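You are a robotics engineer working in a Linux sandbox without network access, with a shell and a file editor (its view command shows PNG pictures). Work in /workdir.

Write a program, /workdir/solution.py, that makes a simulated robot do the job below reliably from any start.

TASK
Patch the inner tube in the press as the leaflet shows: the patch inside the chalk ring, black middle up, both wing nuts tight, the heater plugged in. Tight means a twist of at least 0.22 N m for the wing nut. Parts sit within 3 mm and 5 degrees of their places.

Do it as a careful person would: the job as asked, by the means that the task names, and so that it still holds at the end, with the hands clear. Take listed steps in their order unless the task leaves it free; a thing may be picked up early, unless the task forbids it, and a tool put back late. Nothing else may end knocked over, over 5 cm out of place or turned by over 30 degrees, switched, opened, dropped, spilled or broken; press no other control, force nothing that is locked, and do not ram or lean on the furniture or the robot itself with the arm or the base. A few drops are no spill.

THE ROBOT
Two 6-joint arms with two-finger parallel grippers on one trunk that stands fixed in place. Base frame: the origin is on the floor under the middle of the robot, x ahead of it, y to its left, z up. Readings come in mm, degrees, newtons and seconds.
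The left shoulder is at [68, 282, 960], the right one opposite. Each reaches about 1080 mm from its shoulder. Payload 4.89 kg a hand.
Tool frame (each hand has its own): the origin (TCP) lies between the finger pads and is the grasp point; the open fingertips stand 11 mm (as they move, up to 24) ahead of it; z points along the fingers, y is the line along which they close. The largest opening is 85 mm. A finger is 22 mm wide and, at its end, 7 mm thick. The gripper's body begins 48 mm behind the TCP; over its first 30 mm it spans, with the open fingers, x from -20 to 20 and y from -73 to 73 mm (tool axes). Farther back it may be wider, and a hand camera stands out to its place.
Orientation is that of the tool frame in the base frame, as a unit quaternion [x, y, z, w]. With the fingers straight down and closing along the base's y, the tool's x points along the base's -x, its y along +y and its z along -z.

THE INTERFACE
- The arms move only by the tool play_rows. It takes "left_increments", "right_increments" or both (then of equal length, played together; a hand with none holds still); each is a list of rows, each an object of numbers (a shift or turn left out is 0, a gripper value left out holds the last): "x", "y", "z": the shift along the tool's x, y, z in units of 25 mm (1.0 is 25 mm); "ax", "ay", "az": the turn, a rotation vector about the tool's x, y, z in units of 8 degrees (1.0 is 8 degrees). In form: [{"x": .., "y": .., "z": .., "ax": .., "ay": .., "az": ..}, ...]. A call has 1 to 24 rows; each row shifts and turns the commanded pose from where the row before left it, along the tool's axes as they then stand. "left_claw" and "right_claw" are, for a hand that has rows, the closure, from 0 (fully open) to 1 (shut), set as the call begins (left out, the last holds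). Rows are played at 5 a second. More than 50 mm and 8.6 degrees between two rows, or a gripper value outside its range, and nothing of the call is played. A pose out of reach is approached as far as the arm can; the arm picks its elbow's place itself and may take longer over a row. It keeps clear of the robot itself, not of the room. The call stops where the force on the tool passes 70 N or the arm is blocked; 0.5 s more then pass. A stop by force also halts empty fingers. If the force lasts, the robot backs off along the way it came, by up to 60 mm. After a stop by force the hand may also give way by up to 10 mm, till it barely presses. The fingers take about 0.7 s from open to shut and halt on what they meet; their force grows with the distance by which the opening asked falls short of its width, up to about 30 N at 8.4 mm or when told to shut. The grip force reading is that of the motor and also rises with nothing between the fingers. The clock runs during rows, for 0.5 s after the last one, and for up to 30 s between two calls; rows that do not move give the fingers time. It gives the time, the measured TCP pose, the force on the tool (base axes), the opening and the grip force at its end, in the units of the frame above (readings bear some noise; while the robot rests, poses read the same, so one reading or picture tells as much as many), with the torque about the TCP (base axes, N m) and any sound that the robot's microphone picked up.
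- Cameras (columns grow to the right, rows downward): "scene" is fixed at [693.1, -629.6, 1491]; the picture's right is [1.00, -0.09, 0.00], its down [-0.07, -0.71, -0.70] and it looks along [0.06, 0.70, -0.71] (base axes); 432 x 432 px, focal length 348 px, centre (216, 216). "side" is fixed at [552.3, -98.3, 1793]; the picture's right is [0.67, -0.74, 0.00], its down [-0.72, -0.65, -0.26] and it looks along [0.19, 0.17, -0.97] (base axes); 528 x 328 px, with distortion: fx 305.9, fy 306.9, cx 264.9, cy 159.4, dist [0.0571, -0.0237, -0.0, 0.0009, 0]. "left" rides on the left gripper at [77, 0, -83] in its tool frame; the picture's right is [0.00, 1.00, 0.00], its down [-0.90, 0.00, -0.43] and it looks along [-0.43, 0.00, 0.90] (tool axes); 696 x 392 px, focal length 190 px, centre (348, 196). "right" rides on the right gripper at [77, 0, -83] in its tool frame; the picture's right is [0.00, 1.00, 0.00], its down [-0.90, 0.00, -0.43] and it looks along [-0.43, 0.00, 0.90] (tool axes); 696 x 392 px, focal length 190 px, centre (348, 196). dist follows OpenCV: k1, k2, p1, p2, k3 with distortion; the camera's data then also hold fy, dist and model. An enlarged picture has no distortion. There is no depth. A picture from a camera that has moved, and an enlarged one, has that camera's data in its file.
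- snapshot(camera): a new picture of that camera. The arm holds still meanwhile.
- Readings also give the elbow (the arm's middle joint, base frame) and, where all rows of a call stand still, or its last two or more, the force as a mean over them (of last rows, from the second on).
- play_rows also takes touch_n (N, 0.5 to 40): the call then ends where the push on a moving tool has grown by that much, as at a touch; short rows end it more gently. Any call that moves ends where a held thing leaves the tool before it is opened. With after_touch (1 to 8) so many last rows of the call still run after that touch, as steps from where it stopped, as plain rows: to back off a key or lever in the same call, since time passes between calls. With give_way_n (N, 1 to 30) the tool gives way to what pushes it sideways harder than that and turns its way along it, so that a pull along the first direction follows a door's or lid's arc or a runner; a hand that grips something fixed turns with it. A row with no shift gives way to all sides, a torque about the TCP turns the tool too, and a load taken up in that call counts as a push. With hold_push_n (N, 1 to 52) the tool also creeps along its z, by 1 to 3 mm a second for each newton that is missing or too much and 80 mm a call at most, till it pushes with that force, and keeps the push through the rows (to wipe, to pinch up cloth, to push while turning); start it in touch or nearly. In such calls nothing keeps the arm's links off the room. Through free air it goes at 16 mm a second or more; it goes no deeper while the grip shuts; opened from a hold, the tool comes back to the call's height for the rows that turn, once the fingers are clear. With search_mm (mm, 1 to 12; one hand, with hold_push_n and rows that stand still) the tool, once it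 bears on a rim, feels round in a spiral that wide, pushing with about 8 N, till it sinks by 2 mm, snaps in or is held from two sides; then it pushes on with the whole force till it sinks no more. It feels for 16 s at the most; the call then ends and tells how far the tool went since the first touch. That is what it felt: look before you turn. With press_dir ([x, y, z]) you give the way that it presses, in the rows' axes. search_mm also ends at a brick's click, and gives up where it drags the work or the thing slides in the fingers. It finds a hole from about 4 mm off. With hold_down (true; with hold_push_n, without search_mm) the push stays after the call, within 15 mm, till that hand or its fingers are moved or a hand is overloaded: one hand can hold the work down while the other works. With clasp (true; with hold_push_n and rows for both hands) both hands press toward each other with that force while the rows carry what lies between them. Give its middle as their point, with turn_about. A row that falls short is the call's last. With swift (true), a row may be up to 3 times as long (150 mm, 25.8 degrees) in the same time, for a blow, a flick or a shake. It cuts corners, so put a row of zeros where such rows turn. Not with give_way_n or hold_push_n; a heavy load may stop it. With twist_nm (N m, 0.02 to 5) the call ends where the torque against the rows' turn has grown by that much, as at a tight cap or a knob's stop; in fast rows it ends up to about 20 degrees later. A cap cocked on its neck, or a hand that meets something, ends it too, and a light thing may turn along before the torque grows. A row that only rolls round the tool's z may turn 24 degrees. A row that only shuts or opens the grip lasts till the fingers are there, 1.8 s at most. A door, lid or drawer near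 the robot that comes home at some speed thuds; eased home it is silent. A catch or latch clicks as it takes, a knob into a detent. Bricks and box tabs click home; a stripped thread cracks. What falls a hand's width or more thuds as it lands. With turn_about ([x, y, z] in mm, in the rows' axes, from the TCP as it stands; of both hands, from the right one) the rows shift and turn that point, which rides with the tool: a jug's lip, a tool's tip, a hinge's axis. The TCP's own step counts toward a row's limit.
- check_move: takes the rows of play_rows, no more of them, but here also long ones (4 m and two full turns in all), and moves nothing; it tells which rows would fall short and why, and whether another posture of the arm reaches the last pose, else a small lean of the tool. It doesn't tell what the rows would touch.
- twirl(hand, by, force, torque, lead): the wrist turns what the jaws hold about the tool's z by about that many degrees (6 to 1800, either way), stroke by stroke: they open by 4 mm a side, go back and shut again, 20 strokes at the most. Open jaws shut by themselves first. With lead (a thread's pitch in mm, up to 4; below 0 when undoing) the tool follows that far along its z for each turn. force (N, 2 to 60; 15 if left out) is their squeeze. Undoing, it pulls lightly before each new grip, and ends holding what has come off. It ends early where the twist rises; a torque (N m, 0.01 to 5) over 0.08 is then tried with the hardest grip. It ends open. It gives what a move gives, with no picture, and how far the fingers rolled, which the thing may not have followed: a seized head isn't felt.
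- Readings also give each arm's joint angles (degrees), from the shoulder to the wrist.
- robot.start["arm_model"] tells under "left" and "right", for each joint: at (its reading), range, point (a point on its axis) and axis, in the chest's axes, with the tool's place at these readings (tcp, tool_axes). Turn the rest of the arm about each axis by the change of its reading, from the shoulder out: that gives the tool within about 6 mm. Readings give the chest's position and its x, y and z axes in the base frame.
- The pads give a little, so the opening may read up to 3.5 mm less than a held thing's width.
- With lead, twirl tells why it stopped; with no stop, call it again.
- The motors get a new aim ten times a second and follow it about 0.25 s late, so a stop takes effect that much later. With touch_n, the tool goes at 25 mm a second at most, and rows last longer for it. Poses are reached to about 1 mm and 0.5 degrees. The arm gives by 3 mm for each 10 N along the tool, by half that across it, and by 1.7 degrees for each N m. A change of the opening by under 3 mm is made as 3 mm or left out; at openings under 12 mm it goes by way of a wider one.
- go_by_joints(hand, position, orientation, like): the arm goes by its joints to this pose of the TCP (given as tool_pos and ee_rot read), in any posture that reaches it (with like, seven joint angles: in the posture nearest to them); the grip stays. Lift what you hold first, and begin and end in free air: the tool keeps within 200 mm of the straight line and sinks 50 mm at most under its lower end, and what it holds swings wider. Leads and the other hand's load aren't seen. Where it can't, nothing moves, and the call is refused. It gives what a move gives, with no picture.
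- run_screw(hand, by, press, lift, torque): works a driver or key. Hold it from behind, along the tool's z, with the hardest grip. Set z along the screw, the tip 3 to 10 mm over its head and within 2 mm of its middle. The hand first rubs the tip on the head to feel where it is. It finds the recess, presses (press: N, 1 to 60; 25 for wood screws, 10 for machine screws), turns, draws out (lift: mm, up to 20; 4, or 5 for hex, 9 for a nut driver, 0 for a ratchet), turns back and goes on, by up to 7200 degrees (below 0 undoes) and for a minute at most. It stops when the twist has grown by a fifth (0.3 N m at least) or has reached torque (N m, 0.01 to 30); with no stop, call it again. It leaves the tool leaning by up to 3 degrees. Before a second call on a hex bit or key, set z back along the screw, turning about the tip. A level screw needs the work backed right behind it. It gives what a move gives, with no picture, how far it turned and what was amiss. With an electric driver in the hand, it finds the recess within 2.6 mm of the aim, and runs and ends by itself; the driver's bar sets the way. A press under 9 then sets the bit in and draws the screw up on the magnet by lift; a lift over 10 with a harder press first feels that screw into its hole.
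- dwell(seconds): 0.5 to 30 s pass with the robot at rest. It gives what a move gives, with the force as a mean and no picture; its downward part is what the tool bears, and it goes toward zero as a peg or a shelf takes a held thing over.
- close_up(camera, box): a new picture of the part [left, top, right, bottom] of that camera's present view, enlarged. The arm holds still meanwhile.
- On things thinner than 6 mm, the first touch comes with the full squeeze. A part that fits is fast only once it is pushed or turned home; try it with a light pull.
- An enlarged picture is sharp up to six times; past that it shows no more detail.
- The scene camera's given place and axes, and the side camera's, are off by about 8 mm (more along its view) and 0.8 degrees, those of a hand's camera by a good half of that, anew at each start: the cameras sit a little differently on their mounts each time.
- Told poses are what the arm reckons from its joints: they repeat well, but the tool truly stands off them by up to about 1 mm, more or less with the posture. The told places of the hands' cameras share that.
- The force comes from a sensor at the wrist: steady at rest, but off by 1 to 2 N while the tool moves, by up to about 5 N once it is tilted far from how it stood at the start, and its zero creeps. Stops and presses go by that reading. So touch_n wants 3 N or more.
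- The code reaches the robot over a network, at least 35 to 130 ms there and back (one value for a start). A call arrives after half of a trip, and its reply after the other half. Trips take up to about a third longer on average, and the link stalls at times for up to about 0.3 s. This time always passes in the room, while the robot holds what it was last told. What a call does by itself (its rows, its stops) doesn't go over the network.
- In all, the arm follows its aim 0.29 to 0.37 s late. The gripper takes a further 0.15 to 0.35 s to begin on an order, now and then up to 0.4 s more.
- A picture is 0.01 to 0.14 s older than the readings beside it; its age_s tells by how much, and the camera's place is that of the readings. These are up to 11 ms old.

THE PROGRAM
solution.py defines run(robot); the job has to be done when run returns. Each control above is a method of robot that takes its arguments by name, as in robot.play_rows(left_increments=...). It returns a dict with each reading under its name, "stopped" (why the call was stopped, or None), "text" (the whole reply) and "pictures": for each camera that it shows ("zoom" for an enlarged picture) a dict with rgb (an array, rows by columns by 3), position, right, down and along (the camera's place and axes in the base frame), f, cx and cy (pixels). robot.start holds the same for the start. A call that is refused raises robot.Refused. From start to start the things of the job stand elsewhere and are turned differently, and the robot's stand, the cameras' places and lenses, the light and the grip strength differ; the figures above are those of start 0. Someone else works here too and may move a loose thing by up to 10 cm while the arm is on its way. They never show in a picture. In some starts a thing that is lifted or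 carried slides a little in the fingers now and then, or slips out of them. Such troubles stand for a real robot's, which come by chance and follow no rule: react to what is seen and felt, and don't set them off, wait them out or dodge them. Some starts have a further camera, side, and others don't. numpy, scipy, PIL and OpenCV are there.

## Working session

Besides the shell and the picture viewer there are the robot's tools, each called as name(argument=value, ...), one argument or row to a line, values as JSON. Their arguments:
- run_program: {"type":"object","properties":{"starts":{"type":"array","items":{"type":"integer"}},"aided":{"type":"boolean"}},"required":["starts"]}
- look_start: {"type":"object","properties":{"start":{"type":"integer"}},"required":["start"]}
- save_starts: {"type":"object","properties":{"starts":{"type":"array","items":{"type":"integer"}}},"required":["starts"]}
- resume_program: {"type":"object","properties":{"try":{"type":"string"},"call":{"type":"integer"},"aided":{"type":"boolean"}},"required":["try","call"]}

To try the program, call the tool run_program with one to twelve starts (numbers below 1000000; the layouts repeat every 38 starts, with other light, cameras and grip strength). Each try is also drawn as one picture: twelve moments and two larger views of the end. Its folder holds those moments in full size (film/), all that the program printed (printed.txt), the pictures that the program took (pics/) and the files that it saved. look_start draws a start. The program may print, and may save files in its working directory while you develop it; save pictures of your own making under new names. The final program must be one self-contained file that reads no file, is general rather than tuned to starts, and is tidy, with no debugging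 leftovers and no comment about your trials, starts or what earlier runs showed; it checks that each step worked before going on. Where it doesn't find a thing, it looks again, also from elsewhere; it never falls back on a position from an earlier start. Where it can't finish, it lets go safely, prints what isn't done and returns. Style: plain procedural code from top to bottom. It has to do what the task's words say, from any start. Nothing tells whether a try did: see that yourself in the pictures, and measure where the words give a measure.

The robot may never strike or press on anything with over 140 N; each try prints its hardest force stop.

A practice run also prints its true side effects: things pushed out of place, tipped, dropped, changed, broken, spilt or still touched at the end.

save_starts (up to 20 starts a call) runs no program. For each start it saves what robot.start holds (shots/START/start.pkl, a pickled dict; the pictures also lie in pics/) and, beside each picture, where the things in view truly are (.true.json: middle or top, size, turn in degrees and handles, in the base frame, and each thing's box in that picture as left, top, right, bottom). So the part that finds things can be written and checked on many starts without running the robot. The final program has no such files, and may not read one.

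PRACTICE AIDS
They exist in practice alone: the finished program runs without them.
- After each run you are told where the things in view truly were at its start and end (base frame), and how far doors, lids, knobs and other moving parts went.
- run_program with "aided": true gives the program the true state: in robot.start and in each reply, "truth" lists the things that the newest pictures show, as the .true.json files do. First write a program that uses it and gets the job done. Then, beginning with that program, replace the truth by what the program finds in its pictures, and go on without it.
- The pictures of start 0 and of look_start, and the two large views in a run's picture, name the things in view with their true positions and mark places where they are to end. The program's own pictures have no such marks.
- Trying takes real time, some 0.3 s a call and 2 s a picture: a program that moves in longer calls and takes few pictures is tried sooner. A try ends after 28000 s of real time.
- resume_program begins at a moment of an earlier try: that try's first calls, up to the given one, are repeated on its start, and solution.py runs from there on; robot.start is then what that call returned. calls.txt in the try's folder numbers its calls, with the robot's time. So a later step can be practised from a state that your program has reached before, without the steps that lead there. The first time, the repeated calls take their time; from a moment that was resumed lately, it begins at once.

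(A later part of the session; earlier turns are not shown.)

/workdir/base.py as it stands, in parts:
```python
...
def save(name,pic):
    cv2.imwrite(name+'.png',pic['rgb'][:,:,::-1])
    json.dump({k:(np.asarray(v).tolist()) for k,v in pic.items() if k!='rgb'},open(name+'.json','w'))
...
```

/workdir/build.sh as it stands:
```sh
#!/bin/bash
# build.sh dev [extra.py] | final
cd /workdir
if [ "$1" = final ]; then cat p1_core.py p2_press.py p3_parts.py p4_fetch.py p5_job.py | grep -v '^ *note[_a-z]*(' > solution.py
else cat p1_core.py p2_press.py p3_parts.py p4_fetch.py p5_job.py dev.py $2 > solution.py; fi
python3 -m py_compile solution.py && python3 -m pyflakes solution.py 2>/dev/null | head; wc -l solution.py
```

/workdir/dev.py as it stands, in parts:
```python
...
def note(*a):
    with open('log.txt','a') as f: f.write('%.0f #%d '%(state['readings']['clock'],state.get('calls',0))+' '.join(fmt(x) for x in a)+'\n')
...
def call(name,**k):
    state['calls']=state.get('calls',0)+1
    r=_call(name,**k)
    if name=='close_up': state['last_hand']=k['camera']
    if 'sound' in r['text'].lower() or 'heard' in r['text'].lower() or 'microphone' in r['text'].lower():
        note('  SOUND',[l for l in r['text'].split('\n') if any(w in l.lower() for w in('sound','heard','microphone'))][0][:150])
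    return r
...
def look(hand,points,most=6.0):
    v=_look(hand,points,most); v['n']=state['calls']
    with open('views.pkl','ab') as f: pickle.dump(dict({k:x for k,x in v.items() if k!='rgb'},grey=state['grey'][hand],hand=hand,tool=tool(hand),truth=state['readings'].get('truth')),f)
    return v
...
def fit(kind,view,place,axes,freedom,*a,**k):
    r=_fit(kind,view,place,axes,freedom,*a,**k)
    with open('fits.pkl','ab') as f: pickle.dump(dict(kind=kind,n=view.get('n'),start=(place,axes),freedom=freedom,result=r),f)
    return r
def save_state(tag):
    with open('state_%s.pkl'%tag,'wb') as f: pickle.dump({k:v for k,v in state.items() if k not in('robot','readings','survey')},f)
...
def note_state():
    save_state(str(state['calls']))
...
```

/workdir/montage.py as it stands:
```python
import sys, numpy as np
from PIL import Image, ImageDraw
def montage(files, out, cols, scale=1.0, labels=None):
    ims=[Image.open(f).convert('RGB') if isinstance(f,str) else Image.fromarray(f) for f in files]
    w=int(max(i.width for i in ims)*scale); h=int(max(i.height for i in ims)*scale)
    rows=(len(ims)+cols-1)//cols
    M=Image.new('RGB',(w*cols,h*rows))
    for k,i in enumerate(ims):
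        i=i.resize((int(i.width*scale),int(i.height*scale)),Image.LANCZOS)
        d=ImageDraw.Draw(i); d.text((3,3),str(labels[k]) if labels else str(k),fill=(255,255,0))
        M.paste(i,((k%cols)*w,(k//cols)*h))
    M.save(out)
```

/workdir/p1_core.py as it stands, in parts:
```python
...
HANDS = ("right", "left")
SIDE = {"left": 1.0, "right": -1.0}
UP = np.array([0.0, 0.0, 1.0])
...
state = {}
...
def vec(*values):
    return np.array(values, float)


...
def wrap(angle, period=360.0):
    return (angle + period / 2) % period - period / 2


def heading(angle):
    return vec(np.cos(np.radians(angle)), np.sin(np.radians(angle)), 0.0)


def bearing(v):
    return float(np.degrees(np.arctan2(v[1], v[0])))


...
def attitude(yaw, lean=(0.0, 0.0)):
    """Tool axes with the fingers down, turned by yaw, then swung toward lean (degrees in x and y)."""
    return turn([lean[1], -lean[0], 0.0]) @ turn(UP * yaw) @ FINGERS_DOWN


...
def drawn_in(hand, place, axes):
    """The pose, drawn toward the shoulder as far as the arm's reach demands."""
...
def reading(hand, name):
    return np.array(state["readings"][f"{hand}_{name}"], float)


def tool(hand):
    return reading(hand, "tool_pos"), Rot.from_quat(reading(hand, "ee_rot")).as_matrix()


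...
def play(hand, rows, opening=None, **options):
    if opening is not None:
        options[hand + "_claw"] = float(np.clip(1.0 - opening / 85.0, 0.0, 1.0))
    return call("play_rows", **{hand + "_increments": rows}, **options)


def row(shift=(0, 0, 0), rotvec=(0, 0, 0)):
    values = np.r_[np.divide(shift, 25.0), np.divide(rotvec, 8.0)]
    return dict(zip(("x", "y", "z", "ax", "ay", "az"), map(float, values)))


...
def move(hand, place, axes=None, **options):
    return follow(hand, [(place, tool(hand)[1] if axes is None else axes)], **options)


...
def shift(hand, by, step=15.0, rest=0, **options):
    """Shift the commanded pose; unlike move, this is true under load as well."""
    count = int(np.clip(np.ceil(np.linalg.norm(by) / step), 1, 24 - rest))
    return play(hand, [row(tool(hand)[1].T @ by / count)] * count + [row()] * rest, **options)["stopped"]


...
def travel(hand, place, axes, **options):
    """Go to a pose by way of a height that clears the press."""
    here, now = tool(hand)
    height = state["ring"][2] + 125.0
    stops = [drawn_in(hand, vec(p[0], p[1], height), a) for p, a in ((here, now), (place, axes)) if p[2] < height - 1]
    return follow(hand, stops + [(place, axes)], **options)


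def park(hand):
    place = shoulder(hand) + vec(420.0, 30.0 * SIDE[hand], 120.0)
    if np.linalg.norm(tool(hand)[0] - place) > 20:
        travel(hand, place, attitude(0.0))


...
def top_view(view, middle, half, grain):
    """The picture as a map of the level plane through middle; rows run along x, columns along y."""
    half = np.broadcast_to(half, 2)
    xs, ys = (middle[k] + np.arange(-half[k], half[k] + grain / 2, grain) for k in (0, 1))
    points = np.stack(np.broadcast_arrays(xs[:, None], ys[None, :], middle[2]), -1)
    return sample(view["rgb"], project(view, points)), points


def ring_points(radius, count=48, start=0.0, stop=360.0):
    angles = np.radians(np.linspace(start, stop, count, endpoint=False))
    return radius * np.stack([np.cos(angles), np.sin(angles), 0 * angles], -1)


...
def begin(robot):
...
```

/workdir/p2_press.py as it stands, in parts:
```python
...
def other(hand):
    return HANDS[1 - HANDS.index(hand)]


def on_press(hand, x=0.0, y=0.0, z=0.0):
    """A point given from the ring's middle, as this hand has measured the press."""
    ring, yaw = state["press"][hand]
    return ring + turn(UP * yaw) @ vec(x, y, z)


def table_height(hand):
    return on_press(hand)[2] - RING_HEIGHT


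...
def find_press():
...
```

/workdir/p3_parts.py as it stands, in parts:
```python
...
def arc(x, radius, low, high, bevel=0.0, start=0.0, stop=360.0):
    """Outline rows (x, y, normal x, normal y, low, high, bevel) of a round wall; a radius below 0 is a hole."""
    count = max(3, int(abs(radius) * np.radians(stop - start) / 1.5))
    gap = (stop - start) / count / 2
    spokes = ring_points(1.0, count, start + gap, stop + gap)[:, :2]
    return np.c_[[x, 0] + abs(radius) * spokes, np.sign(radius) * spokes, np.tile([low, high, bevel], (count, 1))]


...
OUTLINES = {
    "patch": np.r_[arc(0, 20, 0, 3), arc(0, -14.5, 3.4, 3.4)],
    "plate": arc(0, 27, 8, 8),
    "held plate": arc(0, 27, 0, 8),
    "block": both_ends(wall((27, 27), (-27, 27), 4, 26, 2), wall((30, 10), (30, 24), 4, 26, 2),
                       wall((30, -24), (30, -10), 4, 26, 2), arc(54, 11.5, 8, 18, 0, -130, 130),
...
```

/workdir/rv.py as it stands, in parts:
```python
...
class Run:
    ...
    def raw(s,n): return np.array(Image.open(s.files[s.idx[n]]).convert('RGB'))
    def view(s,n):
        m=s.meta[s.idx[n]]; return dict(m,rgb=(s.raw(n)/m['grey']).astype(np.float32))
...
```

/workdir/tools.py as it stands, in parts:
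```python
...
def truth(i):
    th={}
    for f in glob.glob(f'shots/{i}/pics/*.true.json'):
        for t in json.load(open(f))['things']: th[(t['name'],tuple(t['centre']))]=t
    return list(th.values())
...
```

```bash
cd /workdir && python3 rv.py 025_0 62 025_9 83 101 025_10 60 025_17 61 81 025_20 63 025_30 62
```

```text
(no output)
```

View /workdir/m1.png

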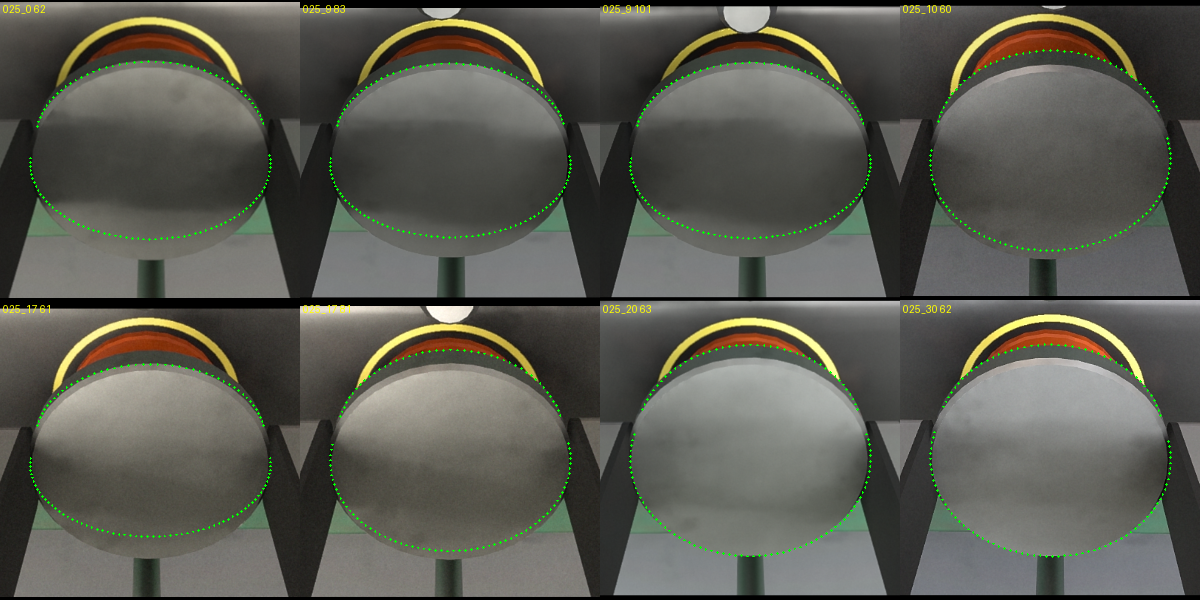

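```bash
cd /workdir && cat > t_patch.py <<'E'
from rv import *
rows=[]
for s in (0,3,9,10,17,20,28,30):
    R=Run('025_%d'%s)
    seen=set()
    for f in R.fits:
        if f['kind']=='patch' and f['freedom'][0]==6 and f['n'] not in seen:
            seen.add(f['n']); rows.append((s,R.view(f['n']),f['start']))
for ro,ri,zf in ((20,14.5,1.5),(20,14.5,0.05),(19.75,14.5,1.5),(19.75,14.25,1.5),(19.7,14.7,1.5),(19.75,14.25,0.1)):
    OUTLINES['patch']=np.r_[arc(0,ro,0,3),arc(0,-ri,3.4,3.4)]
    D=[]
    for s,v,(p,A) in rows:
        q,p2,A2=fit('patch',v,p,A,vec(6,1,zf,1,10,1.5)); D.append(np.r_[q,A.T@(p2-p),Rot.from_matrix(A.T@A2).as_rotvec(degrees=True)[1]])
    D=np.array(D); print(ro,ri,zf,D.mean(0),D.std(0))
E
python3 t_patch.py
```

```text
20 14.5 1.5 [ 1.    0.95  0.03 -1.54 -0.4 ] [0.   0.2  0.33 0.2  0.2 ]
20 14.5 0.05 [ 1.   -0.12  0.03 -0.01  1.53] [0.01 0.22 0.34 0.   0.26]
19.75 14.5 1.5 [ 0.93  0.2   0.02 -0.64 -0.87] [0.01 0.17 0.33 0.13 0.2 ]
19.75 14.25 1.5 [ 1.    0.02  0.04 -0.25 -0.36] [0.   0.17 0.33 0.2  0.19]
19.7 14.7 1.5 [ 0.81 -0.14  0.03 -0.15 -0.77] [0.01 0.18 0.33 0.13 0.2 ]
19.75 14.25 0.1 [ 1.   -0.15  0.04 -0.01 -0.05] [0.   0.22 0.33 0.01 0.26]
```

```bash
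cd /workdir && sed -n '/STEP bar/,$p' runs/025_start17/log.txt | cut -c1-160 | head -24; grep -B3 -A3 "gripped patch 37" runs/025_start28/log.txt | cut -c1-150; python3 - <<'E'
from tools import *
for i in range(38):
    T=truth(i); s='%2d '%i
    for n in ('rubber patch','mould plate','heater block','clamp bar','wing nut','heater plug'):
        g=[t for t in T if n in t['name']]
        s+=n.split()[1][:3]+' '+(' '.join('%d,%d'%tuple(t['centre'][:2]) for t in g) or '-')+' | '
    print(s)
E
```

```text
215 #170 STEP bar
215 #170 likely bar 0.50 [979.4 -345.0 740.6]
215 #170 likely bar 0.30 [906.9 -320.0 740.6]
215 #170 likely bar 0.30 [934.4 -337.5 740.6]
215 #170 likely bar 0.16 [904.4 -372.5 740.6]
215 #170 likely bar 0.16 [939.4 -277.5 740.6]
215 #170 likely bar 0.18 [1021.9 -370.0 740.6]
224 #173 inspect right ((0.78 bar [976.5 -343.6 740.6] 163.10) (0.40 bar [1020.7 -357.1 740.6] 162.74))
224 #173 grasp bar ((4.67 180 45.00) (4.70 180 52.00) (5.18 0 45.00))
227 #175 hover bar 0.69 [976.7 -343.9 740.6] [0.24 -0.26 0.00] -0.04
233 #180 stopped touch [975.6 -344.3 787.3] [0.50 0.10 -0.10]
234 #181 likely bar 0.30 [906.9 -320.0 740.6]
234 #181 likely bar 0.30 [934.4 -337.5 740.6]
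234 #181 likely bar 0.16 [904.4 -372.5 740.6]
234 #181 likely bar 0.16 [939.4 -277.5 740.6]
234 #181 likely bar 0.18 [1021.9 -370.0 740.6]
237 #183 inspect right ((0.77 bar [976.4 -343.6 740.6] 163.12) (0.40 bar [1020.8 -357.1 740.6] 162.68))
237 #183 grasp bar ((8.63 180 52.00) (8.88 180 45.00) (9.14 0 52.00))
240 #185 hover bar 0.72 [976.6 -344.1 740.6] [0.18 -0.46 -0.00] -0.07
245 #190 stopped touch [976.1 -344.2 790.5] [-1.00 -0.20 1.10]
246 #191 likely bar 0.30 [906.9 -320.0 740.6]
246 #191 likely bar 0.30 [934.4 -337.5 740.6]
246 #191 likely bar 0.16 [904.4 -372.5 740.6]
246 #191 likely bar 0.16 [939.4 -277.5 740.6]
78 #49 placed patch 1.00 [-1.24 0.40 -0.00]
78 #50   truth patch [-1.03 -0.22 -0.79] yaw -126.00 tilt 0
80 #52 hover patch 1.00 [688.7 35.6 780.3] [-0.10 -0.01 -0.00] 7.73
87 #58 gripped patch 37.10 [0.60] [-0.39 -0.60 2.01] [-1.00 -0.20 2.60]
90 #61 likely patch 0.12 [573.3 295.1 741.2]
90 #61 likely patch 0.12 [553.8 272.6 761.2]
90 #61 likely patch 0.11 [832.8 -70.9 760.3]
 0 pat 625,129 | pla 695,226 | blo 655,346 | bar 672,-249 | nut 634,-76 637,67 | plu 939,-129 | 
 1 pat 604,108 | pla 761,135 | blo 722,274 | bar 676,-339 | nut 602,-29 647,-210 | plu 859,-194 | 
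 2 pat 694,38 | pla 623,113 | blo 754,178 | bar 699,-301 | nut 684,-218 757,-407 | plu 946,-260 | 
 3 pat 722,3 | pla 855,58 | blo 796,197 | bar 813,-342 | nut 685,-134 747,-84 | plu 938,-246 | 
 4 pat 540,226 | pla 695,287 | blo 658,412 | bar 577,-214 | nut 562,43 505,40 | plu 777,-107 | 
 5 pat 605,-70 | pla 637,-12 | blo 673,134 | bar 643,-425 | nut 589,-143 543,-236 | plu 891,-308 | 
 6 pat 668,50 | pla 707,195 | blo 700,332 | bar 735,-357 | nut 663,-89 756,-195 | plu 995,-151 | 
 7 pat 704,69 | pla 747,160 | blo 720,286 | bar 641,-329 | nut 738,-227 636,21 | plu 918,-200 | 
 8 pat 744,82 | pla 724,-36 | blo 704,225 | bar 777,-325 | nut 915,-243 772,-386 | plu 989,-215 | 
 9 pat 613,39 | pla 638,-78 | blo 668,202 | bar 737,-324 | nut 563,-114 625,-278 | plu 860,-193 | 
10 pat 675,52 | pla 696,260 | blo 696,367 | bar 779,-171 | nut 745,171 761,-66 | plu 967,-79 | 
11 pat 636,-28 | pla 666,-165 | blo 691,125 | bar 687,-411 | nut 606,-295 731,-313 | plu 953,-287 | 
12 pat 587,41 | pla 584,-68 | blo 674,148 | bar 749,-343 | nut 606,-224 611,-287 | plu 863,-219 | 
13 pat 709,95 | pla 706,-82 | blo 759,266 | bar 763,-337 | nut 698,-219 764,-222 | plu 974,-171 | 
14 pat 679,35 | pla 901,119 | blo 819,330 | bar 864,-338 | nut 745,-173 715,-86 | plu 958,-184 | 
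15 pat 677,23 | pla 686,110 | blo 696,246 | bar 715,-394 | nut 624,-145 641,-81 | plu 909,-248 | 
16 pat 584,5 | pla 749,-279 | blo 630,168 | bar 747,-410 | nut 613,-118 612,-357 | plu 836,-266 | 
17 pat 666,31 | pla 695,260 | blo 816,305 | bar 977,-344 | nut 811,-357 675,-197 | plu 961,-153 | 
18 pat 785,-13 | pla 911,73 | blo 808,182 | bar 952,-469 | nut 748,-307 745,-181 | plu 1005,-309 | 
19 pat 696,18 | pla 630,-128 | blo 720,168 | bar 716,-457 | nut 703,-344 660,-285 | plu 899,-240 | 
20 pat 587,115 | pla 684,71 | blo 660,243 | bar 605,-115 | nut 853,-267 574,-319 | plu 858,-195 | 
21 pat 685,132 | pla 735,271 | blo 656,404 | bar 793,-265 | nut 707,-3 691,-149 | plu 999,-81 | 
22 pat 529,-54 | pla 658,186 | blo 626,61 | bar 589,-402 | nut 568,-203 562,-156 | plu 836,-228 | 
23 pat 663,135 | pla 629,0 | blo 701,261 | bar 784,-217 | nut 621,-141 651,-75 | plu 945,-96 | 
24 pat 602,184 | pla 691,-131 | blo 678,373 | bar 633,-233 | nut 571,89 539,-18 | plu 862,-116 | 
25 pat 565,199 | pla 693,258 | blo 667,432 | bar 606,-113 | nut 625,41 612,-273 | plu 862,-117 | 
26 pat 700,17 | pla 664,-264 | blo 775,228 | bar 727,-338 | nut 667,-398 641,-63 | plu 915,-247 | 
27 pat 655,101 | pla 613,-55 | blo 624,322 | bar 685,-374 | nut 612,-201 669,-274 | plu 885,-194 | 
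28 pat 538,110 | pla 587,-30 | blo 567,292 | bar 703,-272 | nut 618,-151 639,-101 | plu 833,-61 | 
29 pat 726,66 | pla 791,162 | blo 806,289 | bar 896,-359 | nut 689,-408 722,-52 | plu 980,-188 | 
30 pat 741,56 | pla 701,93 | blo 733,194 | bar 802,-321 | nut 713,-161 669,111 | plu 997,-200 | 
31 pat 584,62 | pla 600,-39 | blo 651,274 | bar 618,-201 | nut 651,-107 647,-309 | plu 903,-144 | 
32 pat 643,69 | pla 643,-26 | blo 728,244 | bar 680,-386 | nut 665,-117 698,-225 | plu 909,-139 | 
33 pat 680,95 | pla 666,286 | blo 840,343 | bar 740,-321 | nut 685,-89 728,-192 | plu 940,-154 | 
34 pat 659,66 | pla 706,180 | blo 650,275 | bar 573,-353 | nut 599,-215 670,-213 | plu 869,-143 | 
35 pat 607,60 | pla 706,140 | blo 608,237 | bar 753,-346 | nut 571,-25 670,-357 | plu 866,-230 | 
36 pat 706,171 | pla 794,164 | blo 682,385 | bar 842,-358 | nut 761,-159 686,-3 | plu 946,-140 | 
37 pat 764,75 | pla 685,-91 | blo 700,202 | bar 770,-410 | nut 702,-198 668,-256 | plu 954,-279 | 
```

```bash
cd /workdir && python3 rv.py raw 025_17 173 175 2 025_3 4; sed -n '/STEP bar/,$p' runs/025_start17/log.txt | grep "stopped\|hover\|gripped" | cut -c1-120 | head -30
```

```text
227 #175 hover bar 0.69 [976.7 -343.9 740.6] [0.24 -0.26 0.00] -0.04
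233 #180 stopped touch [975.6 -344.3 787.3] [0.50 0.10 -0.10]
240 #185 hover bar 0.72 [976.6 -344.1 740.6] [0.18 -0.46 -0.00] -0.07
245 #190 stopped touch [976.1 -344.2 790.5] [-1.00 -0.20 1.10]
252 #195 hover bar 0.72 [976.6 -344.0 740.6] [0.35 -0.32 -0.00] -0.05
255 #197 stopped touch [975.3 -343.2 791.3] [-1.20 -0.10 0.80]
262 #202 hover bar 0.71 [976.5 -344.1 740.6] [-0.04 -0.47 0.00] -0.01
267 #207 stopped touch [975.2 -344.6 789.6] [-0.20 -0.80 1.30]
274 #212 hover bar 0.72 [976.8 -343.4 740.6] [0.55 0.23 0.00] -0.63
277 #214 stopped touch [976.3 -344.3 790.6] [0.20 0.00 -0.80]
284 #219 hover bar 0.80 [976.6 -343.6 740.6] [-0.18 -0.36 0.00] 0.34
287 #221 stopped touch [975.1 -343.5 791.4] [-0.40 -0.50 0.50]
293 #226 hover bar 0.70 [976.6 -344.0 740.6] [0.54 -0.35 0.00] -0.03
299 #231 stopped touch [976.4 -343.6 791.4] [0.10 -0.60 0.80]
306 #236 hover bar 0.73 [976.5 -343.8 740.6] [0.19 -0.86 -0.00] 0.59
309 #238 stopped touch [974.7 -343.3 791.1] [-0.20 0.10 1.00]
316 #243 hover bar 0.82 [976.6 -343.8 740.6] [-0.01 -0.49 0.00] 0.20
321 #248 stopped touch [975.9 -343.9 791.0] [0.30 0.10 0.40]
328 #253 hover bar 0.72 [976.5 -343.9 740.6] [0.11 -0.71 -0.00] 0.54
333 #257 stopped touch [975.7 -344.4 790.0] [-0.40 -0.30 1.80]
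```

View /workdir/m1.png

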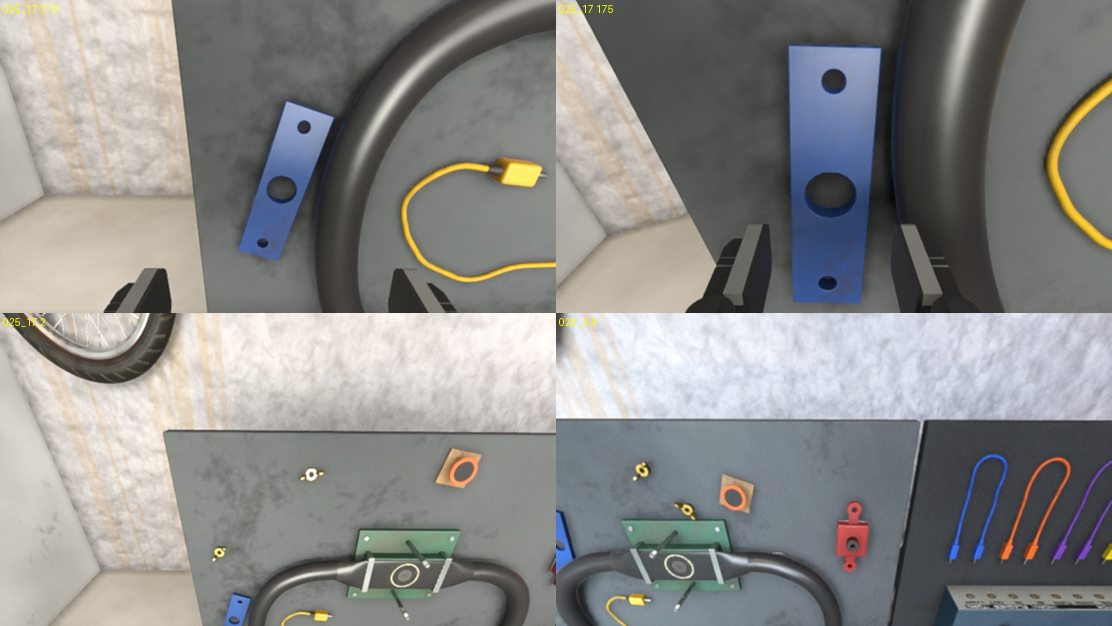

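```bash
cd /workdir && python3 - <<'E'
from rv import *
ims=[]
for tag,ring in (('025_3',(840,-115)),('025_17',(840,-15)),('025_0',(790,-15))):
    R=Run(tag); acc=[]
    for n in (2,4):
        v=R.view(n); im,pts=top_view(dict(v,rgb=R.raw(n)),vec(ring[0]+100,ring[1],760),(220,420),1.0); acc.append(im)
    im=np.where((pts[...,1]<ring[1])[...,None],acc[0],acc[1]).copy()
    for g in range(-400,401,50):
        cv2.line(im,(g+420,0),(g+420,440),(0,255,255) if g else (255,0,255),1)
    for g in range(-100,321,50):
        cv2.line(im,(0,g+120),(840,g+120),(0,255,255) if g else (255,0,255),1)
    ims.append(im)
Image.fromarray(np.vstack(ims)).save('m1.png')
E
```

```text
(no output)
```

View /workdir/m1.png

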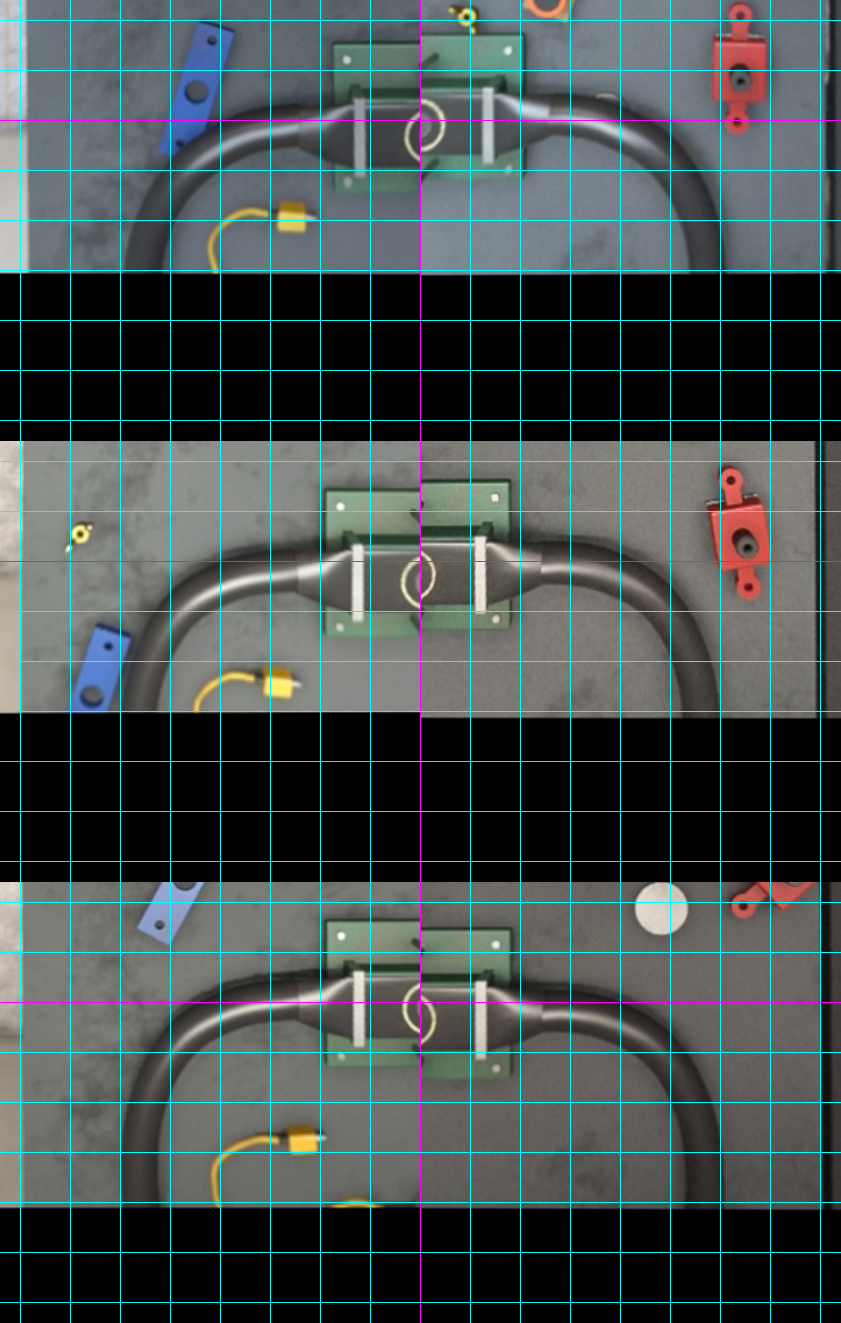

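```bash
cd /workdir && cat > _exp.py <<'E'
def run(robot):
    begin(robot); state['ring']=vec(790,-15,780); h='right'
    for x,y,yaw in [(2,-135,90),(5,-150,90),(-8,-173,90),(12,-173,90),(32,-173,90),(25,-200,90),(50,-235,45),(90,-265,20),(120,-277,0),(120,-297,0),(120,-257,0)]:
        p=vec(790+x,-15+y,740+23.8); A=attitude(yaw)
        (travel if x==2 else move)(h,p+UP*55,A,opening=0.0)
        s=move(h,p+UP*3,A,step=4.0,touch_n=4.0)
        z=tool(h)[0][2]-23.8; f=reading(h,'wrist_force')
        if s: shift(h,UP*-3,step=1,rest=3)
        note('probe',x,y,bool(s),z,f,tool(h)[0]-p,reading(h,'wrist_force'))
        move(h,p+UP*55,A)
E
./build.sh dev _exp.py
```

```text
1249 solution.py
```

run_program(
  starts=[0],
  aided=true,
)

```text
start 0: the program ran to its end; ended at 69 s after 44 calls; force stops 0; side effects: none; picture: runs/030_start0/film.png
truly, at the start (base frame, mm): rubber patch middle [625.0, 129.0, 761.0], turned -68.0 degrees; round mould plate middle [695.0, 226.0, 744.0], turned -110.0 degrees; heater block middle [655.0, 346.0, 762.0], turned -139.0 degrees; clamp bar middle [672.0, -249.0, 745.0], turned 61.0 degrees; wing nut middle [634.0, -76.0, 750.0], turned -149.0 degrees; wing nut middle [637.0, 67.0, 750.0], turned 177.0 degrees; heater plug middle [939.0, -129.0, 749.0], turned 91.0 degrees; patch rest middle [625.0, 129.0, 750.0], turned -68.0 degrees; blue lead middle [679.0, 511.0, 743.0]; blue plug middle [776.0, 488.0, 746.0], turned -90.0 degrees; blue plug middle [776.0, 534.0, 746.0], turned -90.0 degrees; orange lead middle [679.0, 609.0, 743.0]; orange plug middle [776.0, 586.0, 746.0], turned -90.0 degrees
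truly, at the end (base frame, mm): rubber patch middle [625.0, 129.0, 761.0], turned -68.0 degrees; round mould plate middle [695.0, 226.0, 744.0], turned -110.0 degrees; heater block middle [655.0, 346.0, 762.0], turned -139.0 degrees; clamp bar middle [672.0, -249.0, 745.0], turned 61.0 degrees; wing nut middle [634.0, -76.0, 750.0], turned -149.0 degrees; wing nut middle [637.0, 67.0, 750.0], turned 177.0 degrees; heater plug middle [939.0, -129.0, 749.0], turned 91.0 degrees; heater lead middle [1007.0, -145.0, 744.0]; punctured inner tube middle [1003.0, -15.0, 760.0]; patch rest middle [625.0, 129.0, 750.0], turned -68.0 degrees; leaflet middle [1144.0, -15.0, 1033.0], turned -90.0 degrees; blue lead middle [679.0, 511.0, 743.0]; blue plug middle [776.0, 488.0, 746.0], turned -90.0 degrees; blue plug middle [776.0, 534.0, 746.0], turned -90.0 degrees; orange lead middle [679.0, 609.0, 743.0]; orange plug middle [776.0, 586.0, 746.0], turned -90.0 degrees
```

```bash
cd /workdir && grep -v "stopped touch" runs/030_start0/log.txt | cut -c1-220
```

```text
7 #3 probe 2 -135 True 781.40 [0.30 -0.50 0.80] [0.50 0.00 41.4] [-1.20 -1.30 6.2]
13 #7 probe 5 -150 True 780.30 [0.40 -0.40 1.80] [0.40 0.00 40.1] [-0.80 -0.70 6.7]
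19 #11 probe -8 -173 True 779.70 [-0.50 -1.30 1.70] [0.30 0.50 39.5] [-2.30 -1.60 6.9]
24 #15 probe 12 -173 True 779.80 [0.60 -0.60 1.90] [0.00 0.60 39.5] [-0.70 -1.00 6.6]
31 #19 probe 32 -173 True 766.60 [1.90 -0.60 0.90] [0.90 0.80 26.1] [1.70 -0.80 3.7]
37 #23 probe 25 -200 True 779.00 [0.80 -1.10 1.50] [-0.30 0.40 38.6] [-0.40 -1.00 5.6]
44 #27 probe 50 -235 True 779.20 [0.20 -1.10 2.30] [0.30 0.80 38.9] [-0.40 -1.20 6.1]
50 #31 probe 90 -265 True 779.20 [1.50 -0.10 2.00] [-0.20 -0.10 38.8] [0.20 -0.50 6.1]
56 #35 probe 120 -277 True 779.40 [-0.20 -0.50 2.50] [-0.40 0.40 39.2] [-0.80 -0.80 5.8]
62 #39 probe 120 -297 True 773.50 [-0.20 -0.90 1.90] [0.10 0.10 33.1] [-1.40 -1.80 6.2]
68 #43 probe 120 -257 True 775.40 [0.20 -0.60 1.10] [-0.20 -0.40 35.0] [-0.30 -0.70 5.5]
```

```bash
cd /workdir
cat > _exp.py <<'E'
def tube_line():
    t=np.radians(np.linspace(-150,150,301)); n=3.2
    return np.c_[213.5-213.5*np.sign(np.cos(t))*np.abs(np.cos(t))**(2/n),283*np.sign(np.sin(t))*np.abs(np.sin(t))**(2/n)]
def plate():
    return [t for t in call('snapshot',camera=state['h'])['truth'] if 'mould plate' in t['name']]
def run(robot):
  try:
    begin(robot); find_press()
    for h in HANDS:
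        park(other(h))
        for x,y in ((10,160),(80,260),(160,280)):
            travel(h,*drawn_in(h,on_press(h,x-60,y*SIDE[h],130),attitude(180.0*0,(20,0))),rest=2); look(h,on_press(h,x,y*SIDE[h],-20)+ring_points(110,8))
    T=[t for t in robot.start['truth']+call('snapshot',camera='scene')['truth']+call('snapshot',camera='left')['truth'] if 'mould plate' in t['name']][0]
    p=vec(*T['centre'][:2],740); h=state['h']='left' if p[1]>state['ring'][1] else 'right'; park(other(h))
    L=tube_line()+state['ring'][:2]; k=np.linalg.norm(L-p[:2],axis=1).argmin(); yaw=wrap(bearing(L[k+1]-L[k-1]),180)
    note('plate',p-state['ring'],L[k]-p[:2],yaw); note_state()
    for dy in (0,180):
        travel(h,*drawn_in(h,p+UP*120,attitude(wrap(dy+0.0))),opening=85.0,rest=2); look(h,p+ring_points(70,8))
  except Exception: note(traceback.format_exc())
  save_state('end')
E
./build.sh dev _exp.py
```

```text
1259 solution.py
```

run_program(
  starts=[1,3,16,18],
  aided=true,
)

```text
start 1: the program ran to its end; ended at 73 s after 47 calls; force stops 0; side effects: none; picture: runs/031_start1/film.png
truly, at the start (base frame, mm): rubber patch middle [604.0, 108.0, 761.0], turned -78.0 degrees; round mould plate middle [761.0, 135.0, 744.0], turned 122.0 degrees; heater block middle [722.0, 274.0, 762.0], turned -88.0 degrees; clamp bar middle [676.0, -339.0, 745.0], turned 102.0 degrees; wing nut middle [602.0, -29.0, 750.0], turned 21.0 degrees; wing nut middle [647.0, -210.0, 750.0], turned -19.0 degrees; heater plug middle [859.0, -194.0, 749.0], turned 95.0 degrees; blue lead middle [629.0, 461.0, 743.0]; blue plug middle [726.0, 438.0, 746.0], turned -90.0 degrees; blue plug middle [726.0, 484.0, 746.0], turned -90.0 degrees; patch rest middle [604.0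, 108.0, 750.0], turned -78.0 degrees; orange lead middle [629.0, 559.0, 743.0]; orange plug middle [726.0, 536.0, 746.0], turned -90.0 degrees
truly, at the end (base frame, mm): rubber patch middle [604.0, 108.0, 761.0], turned -78.0 degrees; round mould plate middle [761.0, 135.0, 744.0], turned 122.0 degrees; heater block middle [722.0, 274.0, 762.0], turned -88.0 degrees; clamp bar middle [676.0, -339.0, 745.0], turned 102.0 degrees; wing nut middle [602.0, -29.0, 750.0], turned 21.0 degrees; wing nut middle [647.0, -210.0, 750.0], turned -19.0 degrees; heater plug middle [859.0, -194.0, 749.0], turned 95.0 degrees; patch rest middle [604.0, 108.0, 750.0], turned -78.0 degrees; punctured inner tube middle [953.0, -66.0, 761.0]; blue plug middle [726.0, 438.0, 746.0], turned -90.0 degrees; blue plug middle [726.0, 484.0, 746.0], turned -90.0 degrees; blue lead middle [629.0, 461.0, 743.0]; leaflet middle [1102.0, -40.0, 1033.0], turned -90.0 degrees; heater lead middle [941.0, -200.0, 744.0]; orange plug middle [726.0, 536.0, 746.0], turned -90.0 degrees

start 3: the program ran to its end; ended at 78 s after 47 calls; force stops 0; side effects: none; picture: runs/031_start3/film.png
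truly, at the start (base frame, mm): rubber patch middle [722.0, 3.0, 761.0], turned -110.0 degrees; round mould plate middle [855.0, 58.0, 744.0], turned -97.0 degrees; heater block middle [796.0, 197.0, 762.0], turned 88.0 degrees; clamp bar middle [813.0, -342.0, 745.0], turned -108.0 degrees; wing nut middle [685.0, -134.0, 750.0], turned 133.0 degrees; wing nut middle [747.0, -84.0, 750.0], turned 46.0 degrees; heater plug middle [938.0, -246.0, 749.0], turned 84.0 degrees; blue lead middle [729.0, 411.0, 743.0]; patch rest middle [722.0, 3.0, 750.0], turned -110.0 degrees; blue plug middle [826.0, 388.0, 746.0], turned -90.0 degrees; blue plug middle [826.0, 434.0, 746.0], turned -90.0 degrees; orange lead middle [729.0, 509.0, 743.0]
truly, at the end (base frame, mm): rubber patch middle [722.0, 3.0, 761.0], turned -110.0 degrees; round mould plate middle [855.0, 58.0, 744.0], turned -97.0 degrees; heater block middle [796.0, 197.0, 762.0], turned 88.0 degrees; clamp bar middle [813.0, -342.0, 745.0], turned -108.0 degrees; wing nut middle [685.0, -134.0, 750.0], turned 133.0 degrees; wing nut middle [747.0, -84.0, 750.0], turned 46.0 degrees; heater plug middle [938.0, -246.0, 749.0], turned 84.0 degrees; patch rest middle [722.0, 3.0, 750.0], turned -110.0 degrees; punctured inner tube middle [1053.0, -115.0, 761.0]; blue plug middle [826.0, 388.0, 746.0], turned -90.0 degrees; heater lead middle [1021.0, -251.0, 744.0]; leaflet middle [1194.0, -115.0, 1033.0], turned -90.0 degrees; blue lead middle [729.0, 411.0, 743.0]; blue plug middle [826.0, 434.0, 746.0], turned -90.0 degrees; orange plug middle [826.0, 486.0, 746.0], turned -90.0 degrees

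start 16: the program ran to its end; ended at 78 s after 48 calls; force stops 0; side effects: none; picture: runs/031_start16/film.png
truly, at the start (base frame, mm): rubber patch middle [584.0, 5.0, 761.0], turned -85.0 degrees; round mould plate middle [749.0, -279.0, 744.0], turned -30.0 degrees; heater block middle [630.0, 168.0, 762.0], turned -179.0 degrees; clamp bar middle [747.0, -410.0, 745.0], turned 138.0 degrees; wing nut middle [613.0, -118.0, 750.0], turned -83.0 degrees; wing nut middle [612.0, -357.0, 750.0], turned 147.0 degrees; heater plug middle [836.0, -266.0, 749.0], turned 92.0 degrees; patch rest middle [584.0, 5.0, 750.0], turned -85.0 degrees; heater lead middle [924.0, -256.0, 744.0]
truly, at the end (base frame, mm): rubber patch middle [584.0, 5.0, 761.0], turned -85.0 degrees; round mould plate middle [749.0, -279.0, 744.0], turned -30.0 degrees; heater block middle [630.0, 168.0, 762.0], turned -179.0 degrees; clamp bar middle [747.0, -410.0, 745.0], turned 138.0 degrees; wing nut middle [613.0, -118.0, 750.0], turned -83.0 degrees; wing nut middle [612.0, -357.0, 750.0], turned 147.0 degrees; heater plug middle [836.0, -266.0, 749.0], turned 92.0 degrees; heater lead middle [924.0, -256.0, 744.0]; punctured inner tube middle [953.0, -115.0, 761.0]; patch rest middle [584.0, 5.0, 750.0], turned -85.0 degrees; blue lead middle [629.0, 411.0, 743.0]; orange lead middle [629.0, 509.0, 743.0]; blue plug middle [726.0, 434.0, 746.0], turned -90.0 degrees; orange plug middle [726.0, 486.0, 746.0], turned -90.0 degrees; blue plug middle [726.0, 388.0, 746.0], turned -90.0 degrees; orange plug middle [726.0, 532.0, 746.0], turned -90.0 degrees

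start 18: the program ran to its end; ended at 76 s after 47 calls; force stops 0; side effects: none; picture: runs/031_start18/film.png
truly, at the start (base frame, mm): rubber patch middle [785.0, -13.0, 761.0], turned -111.0 degrees; round mould plate middle [911.0, 73.0, 744.0], turned 43.0 degrees; heater block middle [808.0, 182.0, 762.0], turned -93.0 degrees; clamp bar middle [952.0, -469.0, 745.0], turned -101.0 degrees; wing nut middle [748.0, -307.0, 750.0], turned 177.0 degrees; wing nut middle [745.0, -181.0, 750.0], turned -97.0 degrees; heater plug middle [1005.0, -309.0, 749.0], turned 87.0 degrees
truly, at the end (base frame, mm): rubber patch middle [785.0, -13.0, 761.0], turned -111.0 degrees; round mould plate middle [911.0, 73.0, 744.0], turned 43.0 degrees; heater block middle [808.0, 182.0, 762.0], turned -93.0 degrees; clamp bar middle [952.0, -469.0, 745.0], turned -101.0 degrees; wing nut middle [748.0, -307.0, 750.0], turned 177.0 degrees; wing nut middle [745.0, -181.0, 750.0], turned -97.0 degrees; heater plug middle [1005.0, -309.0, 749.0], turned 87.0 degrees; patch rest middle [785.0, -13.0, 750.0], turned -111.0 degrees; blue plug middle [876.0, 338.0, 746.0], turned -90.0 degrees; blue plug middle [876.0, 384.0, 746.0], turned -90.0 degrees; punctured inner tube middle [1103.0, -165.0, 760.0]; blue lead middle [779.0, 361.0, 743.0]; orange plug middle [876.0, 436.0, 746.0], turned -90.0 degrees; orange lead middle [779.0, 459.0, 743.0]; orange plug middle [876.0, 482.0, 746.0], turned -90.0 degrees; leaflet middle [1244.0, -165.0, 1033.0], turned -90.0 degrees
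```

```bash
cd /workdir && for s in 1 3 16 18; do grep "plate\|Trace\|Error" runs/031_start$s/log.txt | cut -c1-200; done; python3 - <<'E'
from rv import *
ims=[];lab=[]
for s in (1,3,16,18):
    R=Run('031_%d'%s)
    for m in R.meta[-2:]: ims.append(R.raw(m['n'])); lab.append('%d #%d'%(s,m['n']))
montage(ims,'m1.png',2,0.75,lab)
E
```

```text
64 #42 plate [21.1 199.8 -40.3] [2.55 -3.0] 66.30
68 #42 plate [14.2 172.4 -40.4] [0.63 0.32] 73.38
68 #43 plate [8.8 -164.1 -40.6] [2.91 2.82] -76.07
67 #42 plate [19.9 237.6 -40.4] [19.8 -12.2] 54.28
```

View /workdir/m1.png

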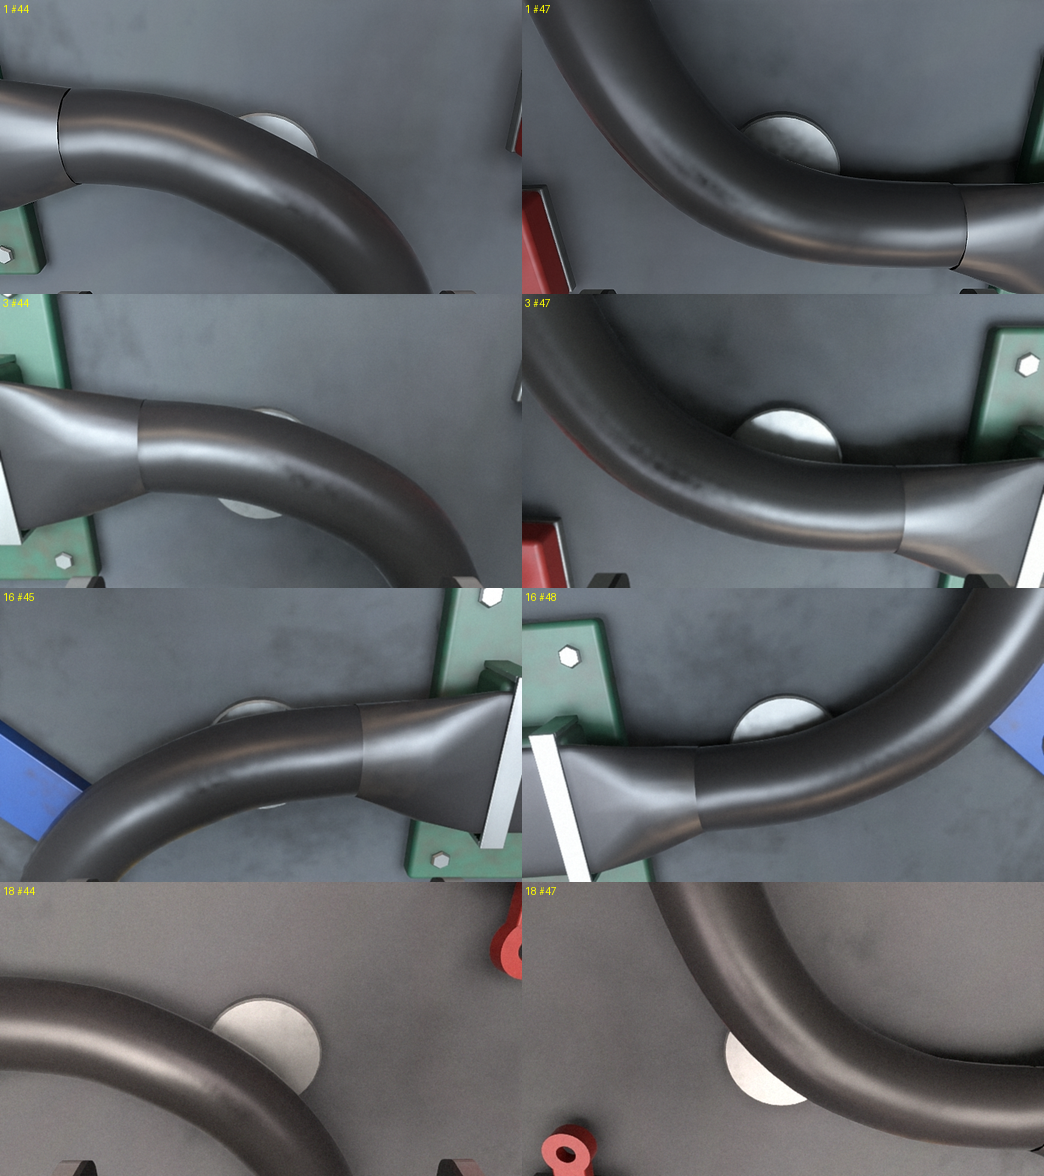

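```bash
cd /workdir && cat > _exp.py <<'E'
def tube_line():
    t=np.radians(np.linspace(-150,150,301)); n=3.2
    return np.c_[213.5-213.5*np.sign(np.cos(t))*np.abs(np.cos(t))**(2/n),283*np.sign(np.sin(t))*np.abs(np.sin(t))**(2/n)]
def tr(name):
    T=[t for t in call('snapshot',camera=state['h'])['truth']+call('snapshot',camera='scene')['truth'] if name in t['name']]
    return (np.array(T[0]['centre']),T[0].get('tilt')) if T else None
def run(robot):
  try:
    begin(robot); find_press()
    T=[t for t in robot.start['truth']+call('snapshot',camera='scene')['truth']+call('snapshot',camera='left')['truth'] if 'mould plate' in t['name']][0]
    p=vec(*T['centre'][:2],0); h=state['h']='left' if p[1]>state['ring'][1] else 'right'; park(other(h)); p[2]=table_height(h)
    L=tube_line()+state['ring'][:2]; k=np.linalg.norm(L-p[:2],axis=1).argmin(); yaw=wrap(bearing(L[k+1]-L[k-1]),180)
    n=heading(yaw+90); n*=np.sign(n[0]); note('plate',p-state['ring'],L[k]-p[:2],yaw,n)
    yaw=bearing(n)+90*SIDE[h]
    A=attitude(yaw,28*n[:2]); tip=p-n*37+UP*(1.5+3.3); at=tip-A[:,2]*23.8
    travel(h,at+UP*50,A,opening=0.0,rest=2); look(h,p+ring_points(70,8)); note_state()
    note('down',move(h,at,A,step=4.0,touch_n=4.0),tool(h)[0]-at); play(h,[row()]*3); free=reading(h,'wrist_force')
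    for k in range(16):
        shift(h,n*3,rest=3); f=reading(h,'wrist_force')-free
        t=tr('mould plate')
        note('push',(tool(h)[0]-at)@n,f@n,f[2],t and ((t[0]-p)@n,t[0][2],t[1]))
        if np.linalg.norm(f)>12: break
    look(h,p+ring_points(70,8))
    move(h,at,A,step=6.0); shift(h,UP*50)
    t=tr('mould plate'); note('end',t and ((t[0]-p)@n,t[0],t[1]))
    travel(h,*drawn_in(h,p+UP*140+n*20,attitude(180.0)),opening=85.0,rest=2); look(h,p+ring_points(70,8))
  except Exception: note(traceback.format_exc())
  save_state('end')
E
./build.sh dev _exp.py
```

```text
1267 solution.py
```

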